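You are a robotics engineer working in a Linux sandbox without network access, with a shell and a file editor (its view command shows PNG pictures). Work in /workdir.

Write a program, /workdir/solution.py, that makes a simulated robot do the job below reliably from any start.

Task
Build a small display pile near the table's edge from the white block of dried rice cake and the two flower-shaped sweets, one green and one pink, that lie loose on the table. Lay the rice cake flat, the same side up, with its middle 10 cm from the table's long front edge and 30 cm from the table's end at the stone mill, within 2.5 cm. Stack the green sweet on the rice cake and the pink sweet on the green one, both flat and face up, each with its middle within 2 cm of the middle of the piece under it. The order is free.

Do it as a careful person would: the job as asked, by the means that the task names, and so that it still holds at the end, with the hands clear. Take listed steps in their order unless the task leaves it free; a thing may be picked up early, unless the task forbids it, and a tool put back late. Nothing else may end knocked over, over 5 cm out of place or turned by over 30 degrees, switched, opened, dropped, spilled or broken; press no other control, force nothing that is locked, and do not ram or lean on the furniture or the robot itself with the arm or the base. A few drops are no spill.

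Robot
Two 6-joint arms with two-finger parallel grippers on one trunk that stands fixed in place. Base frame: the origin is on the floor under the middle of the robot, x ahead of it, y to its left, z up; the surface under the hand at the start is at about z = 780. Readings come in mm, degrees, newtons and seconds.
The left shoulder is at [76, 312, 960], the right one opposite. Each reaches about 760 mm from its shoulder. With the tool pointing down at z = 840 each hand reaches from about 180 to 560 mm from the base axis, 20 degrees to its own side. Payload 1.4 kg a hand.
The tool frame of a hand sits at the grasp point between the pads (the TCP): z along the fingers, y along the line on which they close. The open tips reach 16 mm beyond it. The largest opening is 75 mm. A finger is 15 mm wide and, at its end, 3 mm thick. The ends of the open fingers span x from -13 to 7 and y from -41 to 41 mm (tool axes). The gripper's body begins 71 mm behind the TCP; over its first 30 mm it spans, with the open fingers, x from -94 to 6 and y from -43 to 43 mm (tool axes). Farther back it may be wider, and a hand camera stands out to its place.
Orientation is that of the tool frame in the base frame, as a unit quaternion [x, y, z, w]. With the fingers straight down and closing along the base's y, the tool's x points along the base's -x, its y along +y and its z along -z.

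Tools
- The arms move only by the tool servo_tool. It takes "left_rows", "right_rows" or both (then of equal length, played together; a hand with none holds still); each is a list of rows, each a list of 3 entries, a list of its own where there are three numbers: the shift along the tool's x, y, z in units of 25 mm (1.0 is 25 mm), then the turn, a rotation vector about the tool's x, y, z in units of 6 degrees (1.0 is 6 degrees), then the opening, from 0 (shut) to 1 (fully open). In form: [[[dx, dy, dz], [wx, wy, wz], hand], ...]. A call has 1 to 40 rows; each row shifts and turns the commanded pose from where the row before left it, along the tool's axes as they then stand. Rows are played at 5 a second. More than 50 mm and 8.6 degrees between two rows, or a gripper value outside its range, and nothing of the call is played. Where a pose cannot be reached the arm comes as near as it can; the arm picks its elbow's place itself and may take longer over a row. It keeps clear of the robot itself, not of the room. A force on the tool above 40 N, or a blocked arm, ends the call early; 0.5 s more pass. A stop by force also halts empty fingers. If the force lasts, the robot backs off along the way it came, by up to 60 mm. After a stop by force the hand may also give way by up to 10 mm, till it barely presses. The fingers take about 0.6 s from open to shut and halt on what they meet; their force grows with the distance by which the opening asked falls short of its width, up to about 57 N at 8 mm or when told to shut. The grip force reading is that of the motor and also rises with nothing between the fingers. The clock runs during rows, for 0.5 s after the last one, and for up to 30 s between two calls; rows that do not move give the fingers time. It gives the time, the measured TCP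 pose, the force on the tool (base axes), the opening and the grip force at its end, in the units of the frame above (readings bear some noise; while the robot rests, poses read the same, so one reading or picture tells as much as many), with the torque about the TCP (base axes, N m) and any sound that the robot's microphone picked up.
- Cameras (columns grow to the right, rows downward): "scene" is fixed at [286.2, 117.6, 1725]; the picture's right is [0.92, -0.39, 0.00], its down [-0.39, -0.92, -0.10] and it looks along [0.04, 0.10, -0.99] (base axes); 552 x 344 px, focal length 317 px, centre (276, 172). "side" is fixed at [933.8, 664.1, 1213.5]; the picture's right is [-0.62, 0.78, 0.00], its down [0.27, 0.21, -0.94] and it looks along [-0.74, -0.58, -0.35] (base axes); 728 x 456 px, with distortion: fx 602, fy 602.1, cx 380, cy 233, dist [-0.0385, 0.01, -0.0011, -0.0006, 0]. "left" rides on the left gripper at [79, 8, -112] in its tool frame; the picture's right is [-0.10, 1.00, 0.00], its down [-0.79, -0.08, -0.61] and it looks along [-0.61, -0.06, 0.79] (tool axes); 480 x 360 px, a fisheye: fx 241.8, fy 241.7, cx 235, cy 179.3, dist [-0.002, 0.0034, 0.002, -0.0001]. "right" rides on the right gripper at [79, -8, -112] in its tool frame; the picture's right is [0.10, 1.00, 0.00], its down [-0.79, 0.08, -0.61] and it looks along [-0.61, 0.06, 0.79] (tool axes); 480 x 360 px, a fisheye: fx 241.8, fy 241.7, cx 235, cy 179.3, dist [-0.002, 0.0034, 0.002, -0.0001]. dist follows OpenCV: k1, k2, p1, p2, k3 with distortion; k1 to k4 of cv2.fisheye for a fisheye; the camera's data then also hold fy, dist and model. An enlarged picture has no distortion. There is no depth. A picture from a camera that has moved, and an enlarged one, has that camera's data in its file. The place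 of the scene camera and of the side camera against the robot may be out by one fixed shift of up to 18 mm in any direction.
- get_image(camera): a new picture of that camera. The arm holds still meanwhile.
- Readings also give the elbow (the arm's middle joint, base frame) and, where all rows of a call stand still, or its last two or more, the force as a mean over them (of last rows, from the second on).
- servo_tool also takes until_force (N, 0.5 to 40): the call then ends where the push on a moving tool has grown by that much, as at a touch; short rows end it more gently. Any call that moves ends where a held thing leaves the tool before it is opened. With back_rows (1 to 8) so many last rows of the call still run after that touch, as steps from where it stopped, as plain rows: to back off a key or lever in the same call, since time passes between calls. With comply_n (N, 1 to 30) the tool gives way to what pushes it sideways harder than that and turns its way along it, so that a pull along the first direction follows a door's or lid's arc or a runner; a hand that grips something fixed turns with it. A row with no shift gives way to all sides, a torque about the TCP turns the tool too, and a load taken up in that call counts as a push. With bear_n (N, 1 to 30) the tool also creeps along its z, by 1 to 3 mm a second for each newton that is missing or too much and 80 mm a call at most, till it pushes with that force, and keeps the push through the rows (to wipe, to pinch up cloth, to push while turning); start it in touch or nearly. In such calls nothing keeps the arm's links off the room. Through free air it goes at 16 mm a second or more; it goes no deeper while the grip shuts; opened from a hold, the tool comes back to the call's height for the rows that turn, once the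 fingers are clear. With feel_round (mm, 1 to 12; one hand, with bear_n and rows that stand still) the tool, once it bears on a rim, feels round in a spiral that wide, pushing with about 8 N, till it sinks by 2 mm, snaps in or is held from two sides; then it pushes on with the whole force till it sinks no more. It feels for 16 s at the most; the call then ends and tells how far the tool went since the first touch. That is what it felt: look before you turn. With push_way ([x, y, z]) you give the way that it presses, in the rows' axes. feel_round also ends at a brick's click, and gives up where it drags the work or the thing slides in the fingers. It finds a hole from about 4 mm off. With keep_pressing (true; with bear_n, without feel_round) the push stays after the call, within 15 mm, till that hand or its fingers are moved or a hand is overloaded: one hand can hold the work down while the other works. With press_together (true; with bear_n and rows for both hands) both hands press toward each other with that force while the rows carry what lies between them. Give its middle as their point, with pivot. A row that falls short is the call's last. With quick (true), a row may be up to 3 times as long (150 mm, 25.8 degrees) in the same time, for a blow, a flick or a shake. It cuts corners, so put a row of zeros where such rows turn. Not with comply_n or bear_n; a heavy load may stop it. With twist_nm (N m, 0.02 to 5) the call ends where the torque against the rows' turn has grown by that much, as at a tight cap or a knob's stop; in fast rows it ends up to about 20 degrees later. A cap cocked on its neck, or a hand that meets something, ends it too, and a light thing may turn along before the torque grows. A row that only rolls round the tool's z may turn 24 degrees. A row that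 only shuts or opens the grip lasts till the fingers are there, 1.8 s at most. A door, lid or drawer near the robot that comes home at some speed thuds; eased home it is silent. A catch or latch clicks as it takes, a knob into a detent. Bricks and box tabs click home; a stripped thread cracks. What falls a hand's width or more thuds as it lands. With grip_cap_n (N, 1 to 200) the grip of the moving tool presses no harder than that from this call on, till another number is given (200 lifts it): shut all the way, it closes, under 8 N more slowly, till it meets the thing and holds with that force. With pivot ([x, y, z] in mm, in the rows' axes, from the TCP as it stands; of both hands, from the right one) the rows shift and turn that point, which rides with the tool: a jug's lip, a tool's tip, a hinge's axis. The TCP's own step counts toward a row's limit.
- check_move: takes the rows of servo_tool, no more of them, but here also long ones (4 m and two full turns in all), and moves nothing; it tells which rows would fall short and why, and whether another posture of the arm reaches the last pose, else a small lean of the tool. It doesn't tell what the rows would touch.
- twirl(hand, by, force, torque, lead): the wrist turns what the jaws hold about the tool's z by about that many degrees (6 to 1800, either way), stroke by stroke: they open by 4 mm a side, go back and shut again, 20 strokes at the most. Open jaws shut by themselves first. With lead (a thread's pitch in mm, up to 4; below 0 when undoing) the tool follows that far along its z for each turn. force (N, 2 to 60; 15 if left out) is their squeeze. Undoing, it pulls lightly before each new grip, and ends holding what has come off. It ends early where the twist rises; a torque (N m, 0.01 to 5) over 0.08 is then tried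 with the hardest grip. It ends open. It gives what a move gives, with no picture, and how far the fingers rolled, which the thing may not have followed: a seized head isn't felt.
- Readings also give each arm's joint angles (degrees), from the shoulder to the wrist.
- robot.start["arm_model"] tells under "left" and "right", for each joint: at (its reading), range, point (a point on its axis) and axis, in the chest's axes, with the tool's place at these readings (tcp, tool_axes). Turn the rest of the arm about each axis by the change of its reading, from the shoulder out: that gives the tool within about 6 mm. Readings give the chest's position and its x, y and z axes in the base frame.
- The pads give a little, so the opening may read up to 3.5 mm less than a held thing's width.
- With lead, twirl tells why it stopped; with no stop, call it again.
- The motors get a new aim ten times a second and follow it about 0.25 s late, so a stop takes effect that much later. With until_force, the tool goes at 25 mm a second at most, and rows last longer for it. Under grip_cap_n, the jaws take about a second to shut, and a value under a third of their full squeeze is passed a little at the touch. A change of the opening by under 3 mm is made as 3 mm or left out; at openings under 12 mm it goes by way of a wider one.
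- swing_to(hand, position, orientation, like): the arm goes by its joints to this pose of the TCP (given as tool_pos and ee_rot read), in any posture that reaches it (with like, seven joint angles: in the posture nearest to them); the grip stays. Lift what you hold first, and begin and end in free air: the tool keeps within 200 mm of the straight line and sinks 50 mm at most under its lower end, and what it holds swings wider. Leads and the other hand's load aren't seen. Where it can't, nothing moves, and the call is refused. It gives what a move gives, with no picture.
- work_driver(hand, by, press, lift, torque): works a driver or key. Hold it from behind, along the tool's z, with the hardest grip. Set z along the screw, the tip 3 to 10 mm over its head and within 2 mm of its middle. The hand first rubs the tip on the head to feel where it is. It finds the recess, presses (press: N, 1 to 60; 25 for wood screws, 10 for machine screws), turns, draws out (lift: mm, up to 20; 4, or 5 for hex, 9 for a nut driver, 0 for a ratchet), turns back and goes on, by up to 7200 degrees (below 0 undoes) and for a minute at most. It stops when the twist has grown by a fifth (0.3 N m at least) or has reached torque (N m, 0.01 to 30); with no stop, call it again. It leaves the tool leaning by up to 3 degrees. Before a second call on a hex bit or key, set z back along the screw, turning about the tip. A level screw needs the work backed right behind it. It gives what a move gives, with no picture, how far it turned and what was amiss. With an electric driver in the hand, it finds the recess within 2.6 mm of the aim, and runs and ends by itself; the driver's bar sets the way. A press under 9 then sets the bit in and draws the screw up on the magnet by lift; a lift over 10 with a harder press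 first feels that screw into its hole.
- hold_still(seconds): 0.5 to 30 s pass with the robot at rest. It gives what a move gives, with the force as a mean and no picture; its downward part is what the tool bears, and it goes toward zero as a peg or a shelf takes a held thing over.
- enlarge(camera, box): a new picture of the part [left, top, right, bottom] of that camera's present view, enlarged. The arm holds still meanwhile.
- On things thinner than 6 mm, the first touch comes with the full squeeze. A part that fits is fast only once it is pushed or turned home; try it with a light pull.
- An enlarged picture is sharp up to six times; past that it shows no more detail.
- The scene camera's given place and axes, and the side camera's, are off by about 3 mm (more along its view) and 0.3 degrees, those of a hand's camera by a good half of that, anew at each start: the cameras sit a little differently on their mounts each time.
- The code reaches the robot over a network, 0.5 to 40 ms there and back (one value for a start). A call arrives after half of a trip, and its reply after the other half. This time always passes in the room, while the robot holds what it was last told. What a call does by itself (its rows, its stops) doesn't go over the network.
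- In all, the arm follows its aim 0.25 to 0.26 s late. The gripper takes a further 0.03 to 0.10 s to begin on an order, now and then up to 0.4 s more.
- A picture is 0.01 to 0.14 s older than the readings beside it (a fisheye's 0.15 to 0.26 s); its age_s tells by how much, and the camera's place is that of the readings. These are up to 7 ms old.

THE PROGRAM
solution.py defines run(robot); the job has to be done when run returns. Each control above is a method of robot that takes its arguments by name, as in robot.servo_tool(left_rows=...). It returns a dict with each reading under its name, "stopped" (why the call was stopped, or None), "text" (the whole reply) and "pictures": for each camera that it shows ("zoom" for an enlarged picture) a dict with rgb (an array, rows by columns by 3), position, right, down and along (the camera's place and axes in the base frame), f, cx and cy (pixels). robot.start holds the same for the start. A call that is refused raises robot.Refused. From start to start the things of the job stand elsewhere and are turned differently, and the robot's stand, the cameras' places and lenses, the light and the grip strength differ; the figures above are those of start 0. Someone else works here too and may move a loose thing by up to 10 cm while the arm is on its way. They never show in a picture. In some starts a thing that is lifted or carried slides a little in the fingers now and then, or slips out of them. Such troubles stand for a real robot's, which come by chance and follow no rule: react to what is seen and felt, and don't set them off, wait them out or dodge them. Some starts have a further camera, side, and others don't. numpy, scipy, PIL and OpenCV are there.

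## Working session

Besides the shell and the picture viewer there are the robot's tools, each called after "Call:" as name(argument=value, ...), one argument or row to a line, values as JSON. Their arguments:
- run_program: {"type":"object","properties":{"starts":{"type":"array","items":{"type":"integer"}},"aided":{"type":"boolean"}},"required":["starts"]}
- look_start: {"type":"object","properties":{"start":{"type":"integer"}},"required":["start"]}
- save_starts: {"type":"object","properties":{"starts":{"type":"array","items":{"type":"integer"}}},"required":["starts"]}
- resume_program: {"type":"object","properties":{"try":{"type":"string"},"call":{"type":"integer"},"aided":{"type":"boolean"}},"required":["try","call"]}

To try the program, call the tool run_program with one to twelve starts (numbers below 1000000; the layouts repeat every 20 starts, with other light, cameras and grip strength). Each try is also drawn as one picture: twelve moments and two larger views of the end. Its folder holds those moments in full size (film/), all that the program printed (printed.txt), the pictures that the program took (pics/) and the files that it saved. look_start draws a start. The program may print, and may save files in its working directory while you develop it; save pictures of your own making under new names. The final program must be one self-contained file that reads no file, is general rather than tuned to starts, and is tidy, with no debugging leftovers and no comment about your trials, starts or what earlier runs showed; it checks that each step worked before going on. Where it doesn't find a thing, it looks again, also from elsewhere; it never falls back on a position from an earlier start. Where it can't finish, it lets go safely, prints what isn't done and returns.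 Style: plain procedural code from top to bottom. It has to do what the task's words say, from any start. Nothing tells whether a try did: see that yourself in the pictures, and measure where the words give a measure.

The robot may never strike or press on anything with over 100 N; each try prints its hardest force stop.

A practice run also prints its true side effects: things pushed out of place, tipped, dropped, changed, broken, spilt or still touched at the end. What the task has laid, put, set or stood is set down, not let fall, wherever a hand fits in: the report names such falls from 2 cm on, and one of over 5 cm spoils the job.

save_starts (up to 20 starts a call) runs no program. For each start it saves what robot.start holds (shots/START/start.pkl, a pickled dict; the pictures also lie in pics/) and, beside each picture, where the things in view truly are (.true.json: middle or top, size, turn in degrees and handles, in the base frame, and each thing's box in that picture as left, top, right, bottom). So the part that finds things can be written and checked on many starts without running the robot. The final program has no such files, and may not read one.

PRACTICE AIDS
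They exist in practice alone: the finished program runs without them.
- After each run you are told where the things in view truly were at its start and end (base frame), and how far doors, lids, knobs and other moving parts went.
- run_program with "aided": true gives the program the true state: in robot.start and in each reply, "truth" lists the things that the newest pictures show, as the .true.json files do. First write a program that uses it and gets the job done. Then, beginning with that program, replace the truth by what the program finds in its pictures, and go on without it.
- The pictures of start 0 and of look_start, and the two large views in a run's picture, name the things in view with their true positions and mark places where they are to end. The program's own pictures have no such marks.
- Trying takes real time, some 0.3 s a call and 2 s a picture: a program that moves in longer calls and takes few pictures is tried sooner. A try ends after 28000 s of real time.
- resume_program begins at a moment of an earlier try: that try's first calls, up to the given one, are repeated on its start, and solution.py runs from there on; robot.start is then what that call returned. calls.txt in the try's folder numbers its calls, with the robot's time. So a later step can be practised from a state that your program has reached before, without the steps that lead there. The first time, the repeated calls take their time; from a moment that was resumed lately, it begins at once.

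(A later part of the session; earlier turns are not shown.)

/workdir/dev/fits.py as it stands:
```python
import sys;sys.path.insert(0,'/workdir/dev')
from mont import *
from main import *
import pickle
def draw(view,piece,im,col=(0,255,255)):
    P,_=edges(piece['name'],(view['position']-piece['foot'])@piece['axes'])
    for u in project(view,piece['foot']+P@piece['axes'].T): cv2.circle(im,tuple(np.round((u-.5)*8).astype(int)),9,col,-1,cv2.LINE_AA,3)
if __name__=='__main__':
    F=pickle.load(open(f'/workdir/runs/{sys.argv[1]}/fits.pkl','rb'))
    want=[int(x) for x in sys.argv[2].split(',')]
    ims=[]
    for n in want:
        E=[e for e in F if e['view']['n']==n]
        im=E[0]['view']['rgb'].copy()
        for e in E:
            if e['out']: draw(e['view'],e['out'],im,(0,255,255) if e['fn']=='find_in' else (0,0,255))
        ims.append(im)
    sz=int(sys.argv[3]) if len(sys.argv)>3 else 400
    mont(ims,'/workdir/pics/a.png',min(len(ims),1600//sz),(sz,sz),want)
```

```bash
cd /workdir && grep -n "" runs/036_start1016/dbg.txt | sed -n 150,420p | grep -v "enlarge\|get_image" | cut -c1-200
```

```text
150:  > next_step [cake, [ 411.3 -113.9  780. ], None]
151:#93 check_move {'left_rows': [[[4.40580574204692, -4.6158654026153565, 1.6198252960765358], [1.0792956543731862, -1.5149984267996295, 5.610727316053132], 1.0], [[1.4064864562608377, -6.18192361983
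152:  > plan_carry {'yaw': 51.3, 'tilt': 22.0, 'place_tilt': 22.0, 'approach': 22.0, 'cost': 10.6, 'hand': 'left', 'place_yaw': -49.7, 'lift': 36.6}
153:#94 t104.2 l rows12 [287.1 200.7 924.7] F[2.5, 0.4, 2.4] w75.0 g0.0 j[23, -15, 0, 130, 43, 89, 0]  
154:#95 t107.1 l rows12 [316.4 149.  869.5] F[-3.2, 3.4, -0.9] w75.0 g0.1 j[35, 10, 0, 119, 49, 112, 85]  
156:  > find_in cake [365.8 174.6 764.9] up[-4.4 -6.9] yaw145 s0.79 c0.02 d0
157:#97 t109.9 l rows7 [352.3 158.5 824.4] F[-2.6, 1.5, 0.5] w75.0 g0.0 j[34, 21, 0, 117, 42, 120, 88]  
159:  > find_in cake [368.2 185.2 761.4] up[-6.3 -6.9] yaw145 s0.77 c0.05 d0
160:#99 t111.5 l rows4 [365.6 171.1 807. ] F[0.5, -2.9, 7.5] w75.0 g0.0 j[31, 22, 0, 121, 33, 121, 85]  
162:  > find_in cake [379.8 197.1 755.9] up[-6.4 -6.9] yaw144 s0.56 c0.03 d0
163:#101 t113.1 l rows4 [366.7 174.1 801.6] F[-3.9, -10.3, 18.6] w75.0 g0.0 j[29, 22, 0, 122, 30, 118, 80]  
165:  > find_in cake [390.5 206.5 743.8] up[-6.5 -6.8] yaw143 s0.56 c0.03 d0
166:#103 t115.5 l rows12 [366.1 185.2 802.5] F[-2.0, -1.7, 6.6] w74.7 g0.0 j[28, 22, 0, 122, 31, 118, 76] stopped in row 9 (left hand): the force on the tool passed its limit at 42 N (the readings are
167:  > reach_round None
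168:  > carry False
169:#104 t116.8 l rows4 [368.4 184.9 842.8] F[-0.3, 1.1, -2.0] w75.0 g0.0 j[28, 17, 0, 118, 39, 118, 77]  
170:#105 t117.8 l rows2 [367.6 185.5 854.1] F[-0.2, 0.2, -2.7] w75.0 g0.0 j[28, 15, 0, 117, 42, 118, 77]  
171:#106 t120.7 l rows12 [324.5 206.8 941.8] F[2.1, -1.3, -0.2] w75.0 g0.1 j[20, -15, 0, 129, 37, 91, 0]  
172:#107 t123.6 l rows12 [ 279.7  519.7 1001.9] F[-2.0, -2.4, -2.0] w75.0 g0.1 j[-45, 19, 0, 78, 83, 90, -1]  
175:  > find_in None
177:  > find_in None
179:  > find_in None
181:  > find_in None
183:  > find_in None
185:  > find_in None
187:  > find_in None
188:#116 t129.5 r rows13 [ 328.  -129.4  961.6] F[-4.8, -2.5, -2.1] w75.0 g0.1 j[30, 19, 0, 86, 74, 90, 15]  
191:  > find_in None
193:  > find_in cake [376.7 203.1 797.2] up[-3.1 -3.2] yaw135 s0.67 c0.02 d0
194:#120 t134.4 r rows10 [ 280.2 -518.9 1004.6] F[-3.7, 3.3, -3.0] w75.0 g0.0 j[-44, 18, 0, 78, 83, 91, 1]  
195:  > search_by_hand cake [376.7 203.1 780. ] up[0. 0.] yaw135 s0.67 c0.02 d0
197:  > find_in pink [406.4 102.5 780. ] up[-0. -0.] yaw26 s0.92 c0.02 d1
199:  > find_in green [462.4  81.9 780. ] up[-0. -0.] yaw-16 s0.88 c0.04 d1
200:  > next_step [cake, [ 411.3 -113.9  780. ], None]
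201:#123 check_move {'left_rows': [[[3.8680507677555926, -4.39818170542634, 1.5579039406967667], [1.3338866340576365, -2.231742268967684, 5.005248683952552], 1.0], [[1.5442116761115896, -5.63011698863
202:  > plan_carry {'yaw': 45.2, 'tilt': 30.0, 'place_tilt': 30.0, 'approach': 30.0, 'cost': 12.0, 'hand': 'left', 'place_yaw': -49.7, 'lift': 37.1}
203:#124 t138.8 l rows11 [297.9 227.3 925.4] F[3.3, 0.2, 2.3] w75.0 g0.0 j[17, -22, 0, 137, 36, 90, 0]  
204:#125 t141.3 l rows10 [338.8 167.  868.3] F[-0.4, 1.0, -0.7] w75.0 g0.1 j[34, 9, 0, 121, 43, 119, 77]  
206:  > find_in cake [362.3 179.9 776.6] up[-3.1  1.2] yaw139 s0.74 c0.02 d0
207:#127 t143.7 l rows4 [348.  164.  840.2] F[-0.1, 0.2, 2.1] w75.0 g0.1 j[34, 13, 0, 124, 35, 120, 81]  
209:  > find_in cake [361.7 181.4 775.4] up[-3.7  2.1] yaw139 s0.70 c0.01 d0
210:#129 t145.2 l rows4 [357.  178.7 811.3] F[-0.2, -1.2, 1.2] w75.0 g0.0 j[31, 16, 0, 128, 25, 120, 78]  
212:  > find_in cake [361.5 184.1 775.5] up[-3.7  2.1] yaw138 s0.73 c0.03 d0
213:#131 t147.0 l rows5 [356.7 180.3 801. ] F[-0.7, -1.3, 7.5] w75.0 g0.1 j[30, 17, 0, 130, 22, 120, 77]  
215:  > find_in cake [360.9 184.4 775.2] up[-3.7  2. ] yaw138 s0.73 c0.03 d0
216:#133 t148.3 l rows3 [356.8 180.  800.2] F[-1.6, -1.4, 11.1] w75.0 g0.1 j[30, 17, 0, 130, 22, 120, 77]  
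218:  > find_in cake [361.3 184.7 774.4] up[-3.7  2. ] yaw139 s0.75 c0.03 d0
219:#135 t149.7 l rows3 [356.3 180.  799.5] F[-3.8, -2.3, 17.4] w75.0 g0.0 j[30, 18, 0, 130, 21, 120, 76]  
221:  > find_in cake [361.3 185.1 773.9] up[-3.7  2. ] yaw139 s0.75 c0.03 d0
222:#137 t151.0 l rows3 [356.2 180.1 799. ] F[-5.4, -2.7, 21.6] w75.0 g0.0 j[30, 18, 0, 130, 21, 120, 76]  
224:  > find_in cake [361.2 185.1 773.3] up[-3.6  2.1] yaw139 s0.73 c0.03 d0
225:#139 t152.4 l rows3 [356.3 180.1 799.2] F[-5.1, -3.4, 19.6] w75.0 g0.2 j[30, 18, 0, 130, 21, 120, 76]  
226:#140 t153.5 l rows3 [356.3 180.1 799.5] F[-5.1, -2.8, 17.2] w75.0 g0.2 j[30, 18, 0, 130, 21, 120, 76]  
227:#141 t154.6 l rows3 [356.3 180.1 799.7] F[-4.0, -3.1, 14.9] w75.0 g0.1 j[30, 17, 0, 130, 21, 120, 76]  
228:#142 t155.8 l rows3 [356.4 180.3 800. ] F[-3.4, -3.4, 13.2] w75.0 g0.1 j[30, 17, 0, 130, 21, 119, 76]  
229:#143 t156.9 l rows3 [356.7 180.5 800.5] F[-0.2, -4.0, 9.3] w75.0 g0.0 j[30, 17, 0, 130, 21, 119, 76]  
230:  > ease_off None
231:  > reach_round None
232:  > carry False
233:#144 t158.2 l rows4 [351.2 188.3 837.1] F[-0.2, 0.2, -3.4] w75.0 g0.1 j[29, 11, 0, 127, 32, 119, 77]  
234:#145 t159.1 l rows2 [350.4 189.1 853.4] F[0.5, 0.1, -2.6] w75.0 g0.0 j[29, 9, 0, 125, 36, 119, 77]  
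235:#146 t161.8 l rows11 [303.1 211.3 937.6] F[-1.1, -0.6, -2.4] w75.0 g0.0 j[20, -21, 0, 134, 37, 90, 1]  
236:#147 t164.8 l rows12 [ 282.7  517.6 1002.3] F[-3.5, -3.3, -1.8] w75.0 g0.1 j[-45, 19, 0, 78, 84, 89, 0]  
239:  > find_in None
241:  > find_in None
243:  > find_in None
245:  > find_in None
247:  > find_in None
249:  > find_in None
251:  > find_in None
252:#156 t170.6 r rows13 [ 327.8 -130.9  966.2] F[-3.5, -3.8, -1.9] w75.0 g0.0 j[30, 19, 0, 86, 75, 89, 15]  
255:  > find_in cake [372.5 207.5 797.7] up[-3.1 -3.4] yaw134 s0.66 c0.01 d0
256:#159 t174.7 r rows10 [ 281.3 -518.3 1004.3] F[-5.9, 4.0, -3.6] w75.0 g0.1 j[-44, 18, 0, 78, 84, 90, 0]  
257:  > search_by_hand cake [372.5 207.5 780. ] up[0. 0.] yaw134 s0.66 c0.01 d0
259:  > find_in pink [406.4 102.5 780. ] up[-0. -0.] yaw26 s0.92 c0.02 d1
261:  > find_in green [462.4  81.9 780. ] up[-0. -0.] yaw56 s0.88 c0.04 d1
262:  > next_step [cake, [ 411.3 -113.9  780. ], None]
263:#162 check_move {'right_rows': [[[5.607033634489466, 6.282854979466918, 0.9886391758729012], [-1.9273876021422909, -1.5070258169168254, -5.475903106585304], 1.0], [[1.5750764050080883, 8.110575245
264:  > plan_carry {'yaw': 44.4, 'tilt': 38.0, 'place_tilt': 38.0, 'approach': 38.0, 'cost': 13.8, 'hand': 'right', 'place_yaw': 14.0, 'lift': 37.3}
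265:#163 t180.2 r rows17 [316.3 109.1 927.7] F[-1.7, -5.2, -1.2] w75.0 g0.1 j[58, 23, 0, 95, 24, 90, 0]  
266:#164 t181.3 r rows3 [321.1 157.8 867.3] F[-3.0, -6.0, 0.2] w75.0 g0.1 j[62, 38, 0, 86, 20, 100, 14]  
268:  > find_in cake [352.6 215.7 790.3] up[7.3 2.1] yaw46 s0.71 c0.04 d0
269:#166 t183.8 r rows5 [338.  203.  853.7] F[-7.0, -11.2, -0.9] w75.0 g0.1 j[62, 54, 0, 58, 36, 96, 16]  
271:  > find_in cake [347.7 221.6 787.2] up[7.4 2.7] yaw134 s0.64 c0.05 d0
272:#168 t185.4 r rows4 [348.1 219.2 824.8] F[-0.9, -2.4, 0.2] w75.0 g0.0 j[62, 63, 0, 46, 40, 96, 17]  
274:  > find_in cake [346.7 219.5 786.9] up[7.3 2.6] yaw134 s0.58 c0.10 d0
275:#170 t187.1 r rows5 [345.2 216.4 810.6] F[-3.2, -4.9, 2.1] w75.0 g0.2 j[62, 63, 0, 50, 37, 96, 17]  
277:  > find_in cake [346.6 219.3 786.1] up[7.2 2.7] yaw133 s0.59 c0.09 d0
278:#172 t188.3 r rows2 [343.2 216.9 810.3] F[-3.9, -6.4, 2.7] w75.0 g0.1 j[62, 62, 0, 51, 36, 96, 18]  
280:  > find_in cake [345.1 219.4 786.3] up[7.3 2.6] yaw134 s0.57 c0.08 d0
281:#174 t189.7 r rows3 [343.4 216.8 810.5] F[-3.5, -8.4, 1.5] w75.0 g0.0 j[62, 62, 0, 51, 36, 96, 18]  
282:#175 t190.8 r rows3 [343.3 216.5 810.7] F[-4.0, -8.8, 0.8] w75.0 g0.1 j[62, 62, 0, 51, 36, 96, 18]  
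283:#176 t191.9 r rows3 [343.5 216.2 810.9] F[-3.6, -6.7, 0.1] w75.0 g0.1 j[62, 63, 0, 50, 37, 96, 18]  
284:#177 t193.0 r rows3 [343.3 214.4 811. ] F[-3.3, -6.6, 0.7] w75.0 g0.0 j[62, 63, 0, 50, 37, 96, 18]  
285:#178 t194.2 r rows3 [343.3 213.7 813. ] F[-3.7, -6.1, -0.3] w75.0 g0.1 j[62, 63, 0, 50, 38, 96, 18]  
286:  > ease_off None
287:  > reach_round cake [345.1 219.4 786.3] up[7.3 2.6] yaw134 s0.57 c0.08 d0
288:#179 t197.1 r rows6 [345.4 213.1 813. ] F[-0.9, -2.5, 0.4] w50.2 g4.3 j[62, 63, 0, 50, 38, 97, 18]  
289:#180 t198.2 r rows3 [344.  209.6 839.7] F[-2.0, -3.7, -2.4] w50.2 g4.3 j[62, 62, 0, 44, 45, 97, 18]  
290:#181 t199.1 r rows2 [345.1 211.6 855.2] F[-1.9, -4.6, -0.5] w50.2 g4.3 j[62, 62, 0, 41, 48, 97, 18]  
291:#182 t203.2 r rows18 [ 385.6 -107.6  846.7] F[0.3, 1.5, -1.5] w50.2 g3.9 j[32, 15, 0, 122, 15, 98, 18]  
293:  > held_piece cake [ 396.2 -100.8  817.3] up[ 6.1 -2.4] yaw102 s0.64 c0.17 d0
294:#184 t204.4 r rows3 [ 386.5 -110.7  845.3] F[-2.8, -0.9, -0.5] w50.2 g4.4 j[31, 15, 0, 122, 14, 98, 18]  
295:  > bring_over [[ 391.4 -105.7  790.3], [ 0.1 -0.   1. ], 26.0035244386032]
296:#185 t205.8 r rows4 [ 385.7 -110.7  843.1] F[-0.2, 0.1, 0.0] w50.2 g4.6 j[32, 15, 0, 122, 14, 98, 18]  
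297:#186 t207.1 r rows4 [ 385.3 -111.1  841.5] F[-0.6, 0.5, 0.9] w50.2 g4.1 j[31, 15, 0, 122, 14, 98, 18]  
298:#187 t208.4 r rows4 [ 385.4 -110.9  840.1] F[-0.4, 0.4, 0.7] w50.2 g4.3 j[32, 16, 0, 122, 14, 98, 18]  
299:#188 t209.7 r rows4 [ 384.6 -111.2  838.4] F[-0.2, 0.7, 0.4] w50.2 g4.6 j[32, 16, 0, 123, 13, 98, 18]  
300:#189 t211.0 r rows4 [ 384.6 -111.2  836. ] F[-0.5, -0.4, 2.0] w50.2 g4.4 j[32, 16, 0, 123, 13, 98, 18]  
301:#190 t212.3 r rows4 [ 384.3 -111.3  833.8] F[0.2, 1.0, 1.3] w50.2 g4.4 j[32, 16, 0, 123, 12, 98, 18]  
302:#191 t213.7 r rows4 [ 383.7 -111.5  832.1] F[-0.8, 0.4, 1.7] w50.2 g4.2 j[32, 16, 0, 124, 12, 98, 18]  
303:#192 t215.0 r rows4 [ 383.  -111.8  829.5] F[-1.1, -0.5, 1.4] w50.2 g4.4 j[32, 17, 0, 124, 11, 98, 18]  
304:#193 t216.3 r rows4 [ 383.5 -111.3  828. ] F[-0.8, -0.1, 0.8] w50.2 g4.2 j[32, 17, 0, 124, 11, 98, 18]  
305:#194 t217.6 r rows4 [ 383.1 -111.5  825.8] F[0.2, 0.4, 1.5] w50.2 g4.2 j[32, 17, 0, 124, 10, 98, 18]  
306:#195 t218.9 r rows4 [ 383.2 -111.3  824. ] F[0.6, 0.2, 1.7] w50.2 g4.0 j[32, 18, 0, 124, 10, 98, 18]  
307:#196 t220.3 r rows4 [ 382.9 -111.6  822.1] F[-0.3, -0.4, 1.3] w50.2 g4.4 j[32, 18, 0, 125, 10, 98, 18]  
308:#197 t221.6 r rows4 [ 382.  -112.   820.5] F[0.2, 0.1, 1.7] w50.2 g4.2 j[32, 18, 0, 125, 9, 98, 18]  
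309:#198 t222.9 r rows4 [ 382.7 -111.7  817.9] F[0.5, 0.0, 1.7] w50.2 g4.1 j[32, 18, 0, 125, 8, 98, 18]  
310:#199 t224.2 r rows4 [ 382.5 -111.5  816.2] F[0.4, 0.3, 2.1] w50.2 g4.2 j[32, 18, 0, 125, 8, 98, 18]  
311:#200 t225.5 r rows4 [ 381.2 -111.6  814. ] F[0.1, -0.2, 2.4] w50.2 g4.6 j[32, 19, 0, 126, 8, 98, 18]  
312:#201 t226.9 r rows4 [ 381.2 -111.6  812.2] F[0.9, 0.2, 1.7] w50.2 g4.4 j[32, 19, 0, 126, 7, 98, 18]  
313:#202 t228.2 r rows4 [ 381.3 -111.4  810.4] F[1.0, 0.0, 1.0] w50.2 g4.1 j[32, 19, 0, 126, 7, 98, 18]  
314:#203 t229.5 r rows4 [ 381.6 -111.3  809.1] F[0.6, -0.7, 0.8] w50.2 g4.1 j[32, 20, 0, 126, 6, 98, 18]  
315:#204 t230.8 r rows4 [ 381.9 -111.1  806.6] F[1.0, -0.5, 2.3] w50.2 g4.2 j[32, 20, 0, 126, 6, 98, 18]  
316:#205 t232.1 r rows4 [ 382.  -111.2  806.4] F[-0.2, -0.2, 4.1] w50.2 g4.1 j[32, 20, 0, 126, 6, 98, 18]  
317:  > lower True
318:#206 t234.1 r rows6 [ 382.  -111.2  806.1] F[0.0, -1.2, 2.8] w75.0 g0.0 j[32, 20, 0, 126, 6, 98, 18]  
319:  > carry True
320:#207 t235.4 r rows4 [ 377.2 -113.9  843.8] F[0.8, 0.0, -1.1] w75.0 g0.0 j[32, 14, 0, 123, 16, 98, 18]  
321:#208 t236.3 r rows2 [ 377.2 -114.   854.4] F[0.0, -0.4, -2.9] w75.0 g0.1 j[32, 13, 0, 122, 18, 98, 18]  
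322:#209 t237.6 r rows4 [ 336.8 -137.7  937.8] F[2.6, 1.4, -1.5] w75.0 g0.2 j[30, -4, 0, 120, 36, 90, 0]  
323:#210 t240.7 r rows13 [ 282.2 -517.2 1004. ] F[-3.6, 3.9, -2.6] w75.0 g0.1 j[-45, 18, 0, 78, 84, 89, 0]  
326:  > find_in None
328:  > find_in cake [ 377.2 -116.8  780. ] up[-0. -0.] yaw105 s0.92 c0.12 d0
330:  > find_in pink [406.4 102.5 780. ] up[-0. -0.] yaw26 s0.92 c0.02 d1
332:  > find_in green [462.4  81.9 780. ] up[-0. -0.] yaw56 s0.88 c0.04 d1
333:  > next_step [cake, [ 411.3 -113.9  780. ], None]
334:#216 check_move {'right_rows': [[[4.485239441863356, 6.249836964593297, 1.646215730195632], [-0.7644275447799967, -0.9705646601393512, -6.175551329401799], 1.0], [[0.02445876484848242, 7.612497224
335:  > plan_carry {'yaw': 14.7, 'tilt': 15.0, 'place_tilt': 15.0, 'approach': 15.0, 'cost': 2.4, 'hand': 'right', 'place_yaw': 14.7, 'lift': 17.0}
336:#217 t246.2 r rows12 [ 341.6 -139.4  926.1] F[-1.9, -2.4, -1.1] w75.0 g0.1 j[29, 9, 0, 107, 50, 89, 0]  
337:#218 t247.5 r rows4 [ 359.3 -121.9  874.8] F[-0.2, -0.2, 1.9] w75.0 g0.1 j[31, 16, 0, 110, 38, 94, 15]  
339:  > find_in cake [386.8 -99.  779. ] up[-4.5 -3.6] yaw102 s0.80 c0.03 d0
340:#220 t249.9 r rows5 [ 374.  -103.9  837.4] F[-1.4, -2.0, 1.9] w75.0 g0.1 j[32, 20, 0, 114, 26, 94, 20]  
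342:  > find_in cake [384.6 -99.5 777.3] up[-3.9 -4.4] yaw102 s0.77 c0.05 d0
343:#222 t251.5 r rows4 [ 378.9 -102.3  813.1] F[0.2, 0.3, 0.7] w75.0 g0.2 j[31, 24, 0, 116, 20, 94, 19]  
345:  > find_in cake [ 384.2 -103.   777.2] up[-3.9 -4.4] yaw102 s0.78 c0.05 d0
346:#224 t253.2 r rows5 [ 378.8 -104.2  801.7] F[-3.7, 0.2, 6.3] w74.9 g0.0 j[31, 25, 0, 117, 18, 93, 19]  
348:  > find_in cake [ 384.  -104.   776.2] up[-3.7 -4.4] yaw102 s0.70 c0.07 d0
349:#226 t254.5 r rows3 [ 378.9 -104.5  801. ] F[-5.1, -0.8, 9.2] w74.9 g0.1 j[31, 26, 0, 116, 18, 93, 19]  
351:  > find_in cake [ 383.9 -104.3  775.5] up[-3.5 -4.4] yaw102 s0.72 c0.06 d0
352:#228 t255.8 r rows3 [ 379.  -104.8  800.5] F[-6.4, -0.5, 13.2] w74.9 g0.1 j[31, 26, 0, 116, 18, 93, 18]  
354:  > find_in cake [ 384.  -104.6  775. ] up[-3.4 -4.4] yaw102 s0.73 c0.06 d0
355:#230 t257.2 r rows3 [ 379.3 -105.2  799.9] F[-8.4, 1.9, 15.7] w74.9 g0.1 j[30, 26, 0, 116, 18, 92, 18]  
357:  > find_in cake [ 384.1 -104.8  774.6] up[-3.3 -4.4] yaw102 s0.75 c0.06 d0
358:#232 t258.5 r rows3 [ 379.3 -105.3  800.2] F[-7.3, 0.6, 14.6] w74.9 g0.1 j[30, 26, 0, 116, 18, 92, 18]  
359:#233 t259.6 r rows3 [ 379.3 -105.2  800.4] F[-5.8, 1.8, 13.8] w74.9 g0.0 j[30, 26, 0, 116, 18, 92, 18]  
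360:#234 t260.7 r rows3 [ 379.5 -105.2  800.9] F[-5.3, 1.2, 12.0] w74.9 g0.1 j[30, 26, 0, 116, 18, 92, 18]  
361:#235 t261.9 r rows3 [ 379.5 -105.2  801.1] F[-4.6, 2.3, 10.3] w74.9 g0.1 j[30, 26, 0, 116, 19, 92, 18]  
362:#236 t263.0 r rows3 [ 379.6 -105.3  801.5] F[-4.2, 1.1, 9.9] w74.9 g0.0 j[30, 26, 0, 116, 19, 92, 18]  
363:  > ease_off None
364:  > reach_round None
365:  > carry False
366:#237 t264.3 r rows4 [ 375.2 -112.7  835.7] F[0.5, -0.2, -1.0] w75.0 g0.0 j[29, 22, 0, 113, 28, 92, 18]  
367:#238 t265.2 r rows2 [ 374.4 -112.9  853.8] F[0.7, -0.2, -1.9] w75.0 g0.0 j[29, 20, 0, 110, 33, 92, 18]  
368:#239 t266.5 r rows4 [ 353.7 -129.2  938.8] F[0.9, -0.2, -1.9] w75.0 g0.0 j[30, 9, 0, 104, 50, 91, 0]  
369:#240 t269.6 r rows13 [ 281.8 -516.8 1003. ] F[-3.3, 3.0, -2.3] w75.0 g0.1 j[-45, 18, 0, 78, 84, 89, -1]  
372:  > find_in cake [ 377.2 -116.9  780. ] up[-0. -0.] yaw105 s0.92 c0.12 d0
374:  > find_in pink [406.4 102.5 780. ] up[-0. -0.] yaw26 s0.92 c0.02 d1
376:  > find_in green [462.4  81.9 780. ] up[-0. -0.] yaw56 s0.87 c0.04 d1
377:  > next_step [cake, [ 411.3 -113.9  780. ], None]
378:#245 check_move {'right_rows': [[[4.520619711084147, 5.901859250644605, 1.679395759767448], [-1.1011403527652046, -1.4838533296156713, -6.102339685124154], 1.0], [[0.43388905996090016, 7.321797515
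379:  > plan_carry {'yaw': 14.8, 'tilt': 22.0, 'place_tilt': 22.0, 'approach': 22.0, 'cost': 5.1, 'hand': 'right', 'place_yaw': 14.8, 'lift': 17.0}
380:#246 t275.1 r rows12 [ 325.7 -149.7  921.3] F[-2.8, -2.1, -1.7] w75.0 g0.1 j[29, -1, 0, 119, 40, 90, 0]  
381:#247 t276.4 r rows4 [ 346.7 -125.1  875.1] F[-0.8, -0.8, 1.3] w75.0 g0.1 j[32, 8, 0, 121, 29, 96, 16]  
383:  > find_in cake [385.8 -98.7 781.6] up[-4.  -3.8] yaw102 s0.83 c0.13 d0
384:#249 t278.8 r rows5 [ 369.2 -105.3  841.1] F[-0.7, -1.4, 2.9] w75.0 g0.1 j[33, 15, 0, 123, 17, 97, 20]  
386:  > find_in cake [384.9 -98.7 779.9] up[-3.9 -4.7] yaw103 s0.76 c0.05 d0
387:#251 t280.3 r rows4 [ 376.7 -102.3  814.8] F[-1.1, 0.9, 1.1] w75.0 g0.1 j[32, 19, 0, 124, 10, 96, 19]  
389:  > find_in cake [ 384.4 -102.8  779. ] up[-3.7 -4.7] yaw102 s0.75 c0.05 d0
390:#253 t281.5 r rows2 [ 378.9 -105.7  814.7] F[-0.5, -0.2, 1.4] w75.0 g0.0 j[32, 19, 0, 124, 10, 96, 19]  
392:  > find_in cake [ 384.6 -102.9  779.2] up[-3.7 -4.6] yaw102 s0.76 c0.06 d0
393:#255 t283.2 r rows5 [ 378.9 -106.3  803.3] F[-1.2, -0.5, 5.5] w75.0 g0.1 j[32, 21, 0, 124, 8, 95, 19]  
395:  > find_in cake [ 384.1 -103.1  778.3] up[-3.6 -4.6] yaw102 s0.72 c0.11 d0
396:#257 t284.5 r rows3 [ 378.7 -105.9  802.8] F[-1.1, -0.9, 10.1] w75.0 g0.0 j[32, 21, 0, 124, 8, 95, 19]  
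398:  > find_in cake [ 383.7 -102.8  777.9] up[-3.5 -4.5] yaw102 s0.71 c0.11 d0
399:#259 t285.9 r rows3 [ 378.5 -105.6  802.5] F[-3.0, -1.0, 13.6] w75.0 g0.0 j[32, 22, 0, 124, 8, 95, 19]  
401:  > find_in cake [ 383.5 -102.8  777.5] up[-3.5 -4.5] yaw103 s0.72 c0.10 d0
402:#261 t287.2 r rows3 [ 378.3 -105.1  802. ] F[-3.5, -1.4, 18.5] w75.0 g0.0 j[32, 22, 0, 124, 8, 95, 19]  
404:  > find_in cake [ 383.2 -102.6  777. ] up[-3.4 -4.5] yaw103 s0.73 c0.11 d0
405:#263 t288.5 r rows3 [ 378.4 -105.3  802.1] F[-3.8, -0.6, 16.4] w75.0 g0.2 j[32, 22, 0, 124, 8, 95, 19]  
406:#264 t289.6 r rows3 [ 378.1 -105.1  802.5] F[-2.1, -0.8, 14.5] w75.0 g0.1 j[32, 21, 0, 124, 8, 95, 19]  
407:#265 t290.7 r rows3 [ 378.3 -105.1  802.7] F[-1.4, -0.6, 12.9] w75.0 g0.0 j[32, 21, 0, 124, 8, 95, 19]  
408:#266 t291.9 r rows3 [ 378.3 -105.1  802.9] F[-0.4, 0.2, 11.3] w75.0 g0.0 j[32, 21, 0, 124, 8, 95, 19]  
409:#267 t293.0 r rows3 [ 378.7 -105.6  803.4] F[-0.2, 0.8, 8.1] w75.0 g0.0 j[32, 21, 0, 124, 8, 95, 19]  
410:  > ease_off None
411:  > reach_round None
412:  > carry False
413:#268 t294.3 r rows4 [ 372.8 -109.1  837. ] F[0.8, 0.5, -2.3] w75.0 g0.0 j[32, 16, 0, 122, 17, 95, 19]  
414:#269 t295.2 r rows2 [ 372.7 -109.4  854.6] F[-1.8, 0.2, -3.2] w75.0 g0.0 j[32, 14, 0, 120, 21, 95, 19]  
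415:#270 t296.5 r rows4 [ 338.8 -130.2  938.6] F[-1.1, 0.6, -2.2] w75.0 g0.0 j[31, -1, 0, 116, 40, 90, 0]  
416:#271 t299.7 r rows13 [ 281.7 -518.2 1002.7] F[-2.7, 3.3, -2.6] w75.0 g0.1 j[-45, 19, 0, 78, 84, 89, -1]  
419:  > find_in cake [ 377.2 -116.8  780. ] up[-0. -0.] yaw105 s0.92 c0.12 d0
```

```bash
cd /workdir && grep -n "force on\|stopped\|blocked" runs/036_start1016/dbg.txt | cut -c1-260; cat runs/036_start1016/printed.txt | tail -20; ls runs/036_start1016 | head -20; cat dev/fits2.py; cat dev/wrap.py
```

```text
166:#103 t115.5 l rows12 [366.1 185.2 802.5] F[-2.0, -1.7, 6.6] w74.7 g0.0 j[28, 22, 0, 122, 31, 118, 76] stopped in row 9 (left hand): the force on the tool passed its limit at 42 N (the readings are from after the stop); the commanded pose is now the measure
490:#319 t343.2 r rows9 [ 366.9 -113.4  801.4] F[-0.8, -0.5, 6.0] w74.9 g0.1 j[32, 29, 0, 110, 30, 95, 18] stopped in row 4 (right hand): the force on the tool passed its limit at 40 N (the readings are from after the stop); the commanded pose is now the measu
1113 lines; Not set in its place: the pink sweet
calls.txt
dbg.txt
film
film.png
fits.pkl
pics
printed.txt
solution.py
import sys;sys.path.insert(0,'/workdir/dev')
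from fits import *
ims=[];lab=[]
for spec in sys.argv[2:]:
    run,ns=spec.split(':')
    F=pickle.load(open(f'/workdir/runs/{run}/fits.pkl','rb'))
    for n in map(int,ns.split(',')):
        E=[e for e in F if e['view']['n']==n]
        im=E[0]['view']['rgb'].copy()
        for e in E:
            if e['out']: draw(e['view'],e['out'],im,(0,0,255) if e['fn']=='held_piece' else (0,255,255))
        ims.append(im);lab.append(run.split('start')[1]+':'+str(n))
sz=int(sys.argv[1])
mont(ims,'/workdir/pics/a.png',min(len(ims),1600//sz),(sz,sz),lab)


# ---- development logging ----
import pickle as _pk, traceback as _tb
_STACK = []; _LOG = []; _PICS = []; _run = run; _print = print
np.set_printoptions(suppress=True, precision=1, linewidth=200)
def print(*a): _LOG.append(' '.join(str(x) for x in a))
def _short(x):
    if isinstance(x, dict):
        if 'foot' in x and 'name' in x:
            return f"{x['name']} {x['foot']} up{np.degrees(x['axes'][:2,2])} yaw{heading(x['axes'][:,0]):.0f} s{x.get('support',0):.2f} c{x.get('off_colour',0):.2f} d{int(x.get('dotted',0))}"
        if 'cost' in x: return str({k: (round(float(v),1) if k != 'hand' else v) for k, v in x.items()})
        return '{..}'
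    if isinstance(x, (list, tuple)): return '[' + ', '.join(_short(y) for y in x) + ']'
    return str(x)
def _truth(r):
    return [(t['name'][:6], np.array(t['centre']), round(t.get('yaw', 0))) for t in r.get('truth', []) if 'cake' in t['name'] or 'sweet' in t['name']]
class _Robot:
    def __init__(s, r): s.r = r; s.start = r.start; s.Refused = r.Refused; s.n = 0; s.truth = None
    def __getattr__(s, k):
        def f(**a):
            out = getattr(s.r, k)(**a); s.n += 1
            if k == 'servo_tool':
                h = 'left' if 'left_rows' in a else 'right'
                print(f"#{s.n} t{out['time']} {h[0]} rows{len(a[h+'_rows'])} {np.array(out[h+'_tool_pos'])} F{out[h+'_wrist_force']} w{out[h+'_gripper_width']} g{out[h+'_grip_force']} j{np.round(out[h+'_joint angles']).astype(int).tolist()}", out['stopped'] or '', [l for l in out['text'].split('\n') if 'sound' in l or 'heard' in l or 'short' in l] or '')
            else:
                print(f'#{s.n} {k}', a, _truth(out) or ''); s.truth = out.get('truth')
                for p in out.get('pictures', {}).values(): p['n'] = s.n
            return out
        return f
def _logged(name):
    fn = globals()[name]
    def g(*a, **k):
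        _STACK.append(name); out = fn(*a, **k); _STACK.pop()
        if _STACK[-1:] == ['fits_at_any_slant']: return out
        keep = out
        if name == 'fits_at_any_slant': out = best_fit(out)
        print('  >', name, _short(out))
        if name in ('find_in', 'held_piece', 'fits_at_any_slant'):
            v = a[0] if name != 'held_piece' else a[2]
            _PICS.append(dict(fn=name, view={q: w for q, w in v.items() if q != 'tint'}, args=a[1:] if name != 'held_piece' else a[3:], out=out))
        return keep
    globals()[name] = g
for _n in ('find_in', 'held_piece', 'plan_carry', 'find_goal', 'end_by_hand', 'reach_round', 'bring_over', 'carry', 'free_spot', 'search_by_hand', 'next_step', 'well_seated', 'lower', 'ease_off', 'inspect', 'fits_at_any_slant', 'turn_over'):
    if _n in globals(): _logged(_n)
def run(robot):
    try: _run(_Robot(robot))
    except Exception: print(_tb.format_exc()); _print('CRASH', _tb.format_exc()[-400:])
    open('dbg.txt', 'w').write('\n'.join(_LOG)); _pk.dump(_PICS, open('fits.pkl', 'wb'))
    _print(len(_LOG), 'lines;', _LOG[-1][:150])
```

```bash
cd /workdir && python dev/fits2.py 400 036_start1016:42,44,46,48,50,52,54,65,67,69,71,73,75,77,79,81
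```

```text
(no output)
```

View /workdir/pics/a.png

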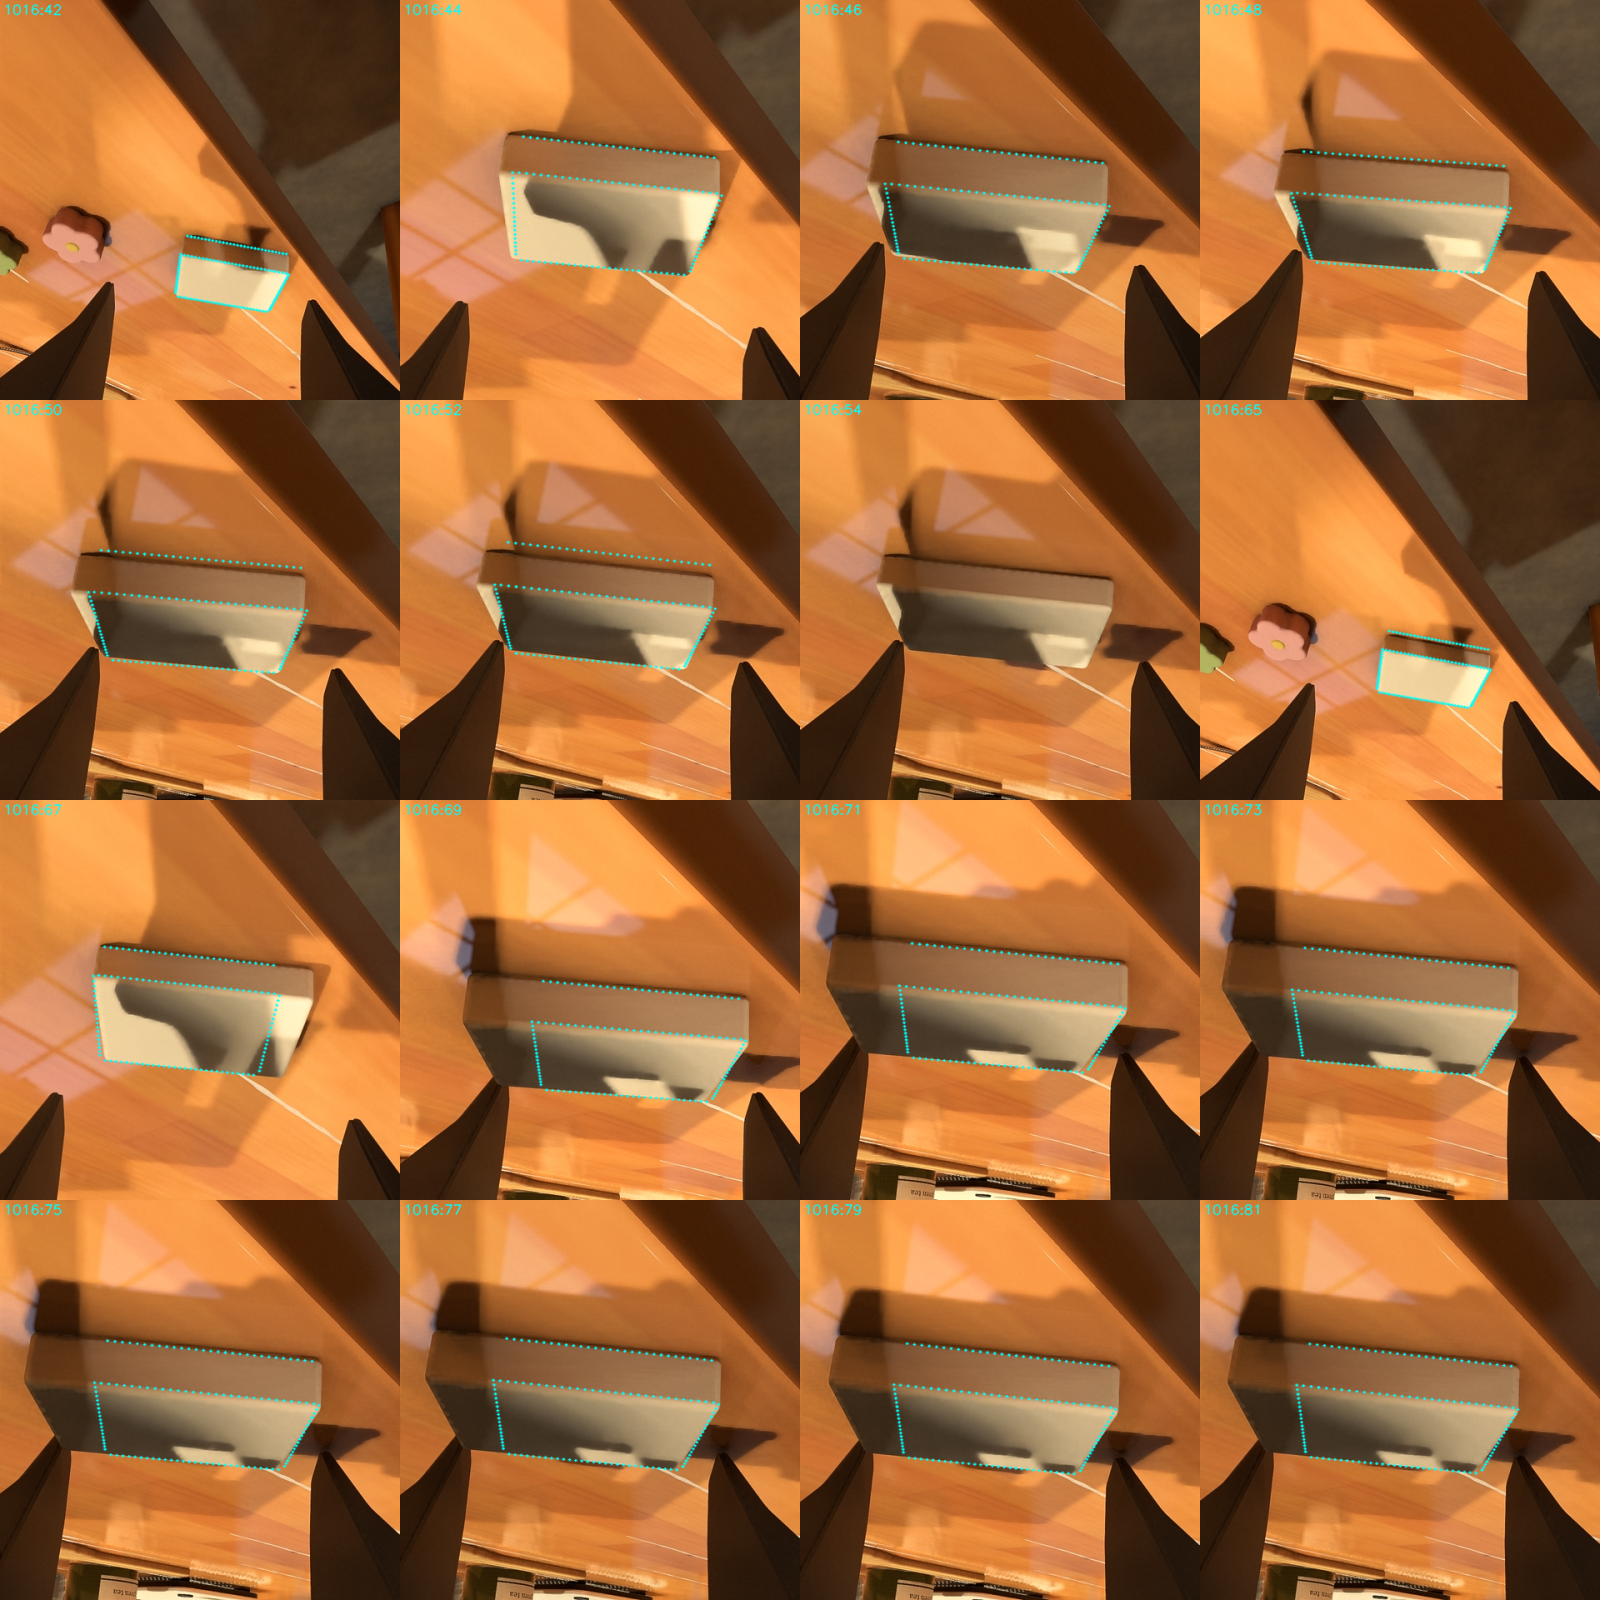

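Call:
save_starts(
  starts=[1016],
)

```text
shots/1016: start.pkl, pics/000_scene.true.json, pics/000_right.true.json, pics/000_left.true.json, pics/000_side.true.json
```

```bash
cd /workdir && python dev/fits2.py 400 036_start1016:31,96,98,100,102,126,128,130,132,138,165,167,219,221,223,225 && cp pics/a.png pics/b.png && python dev/fits2.py 800 036_start1016:42,31
```

```text
(no output)
```

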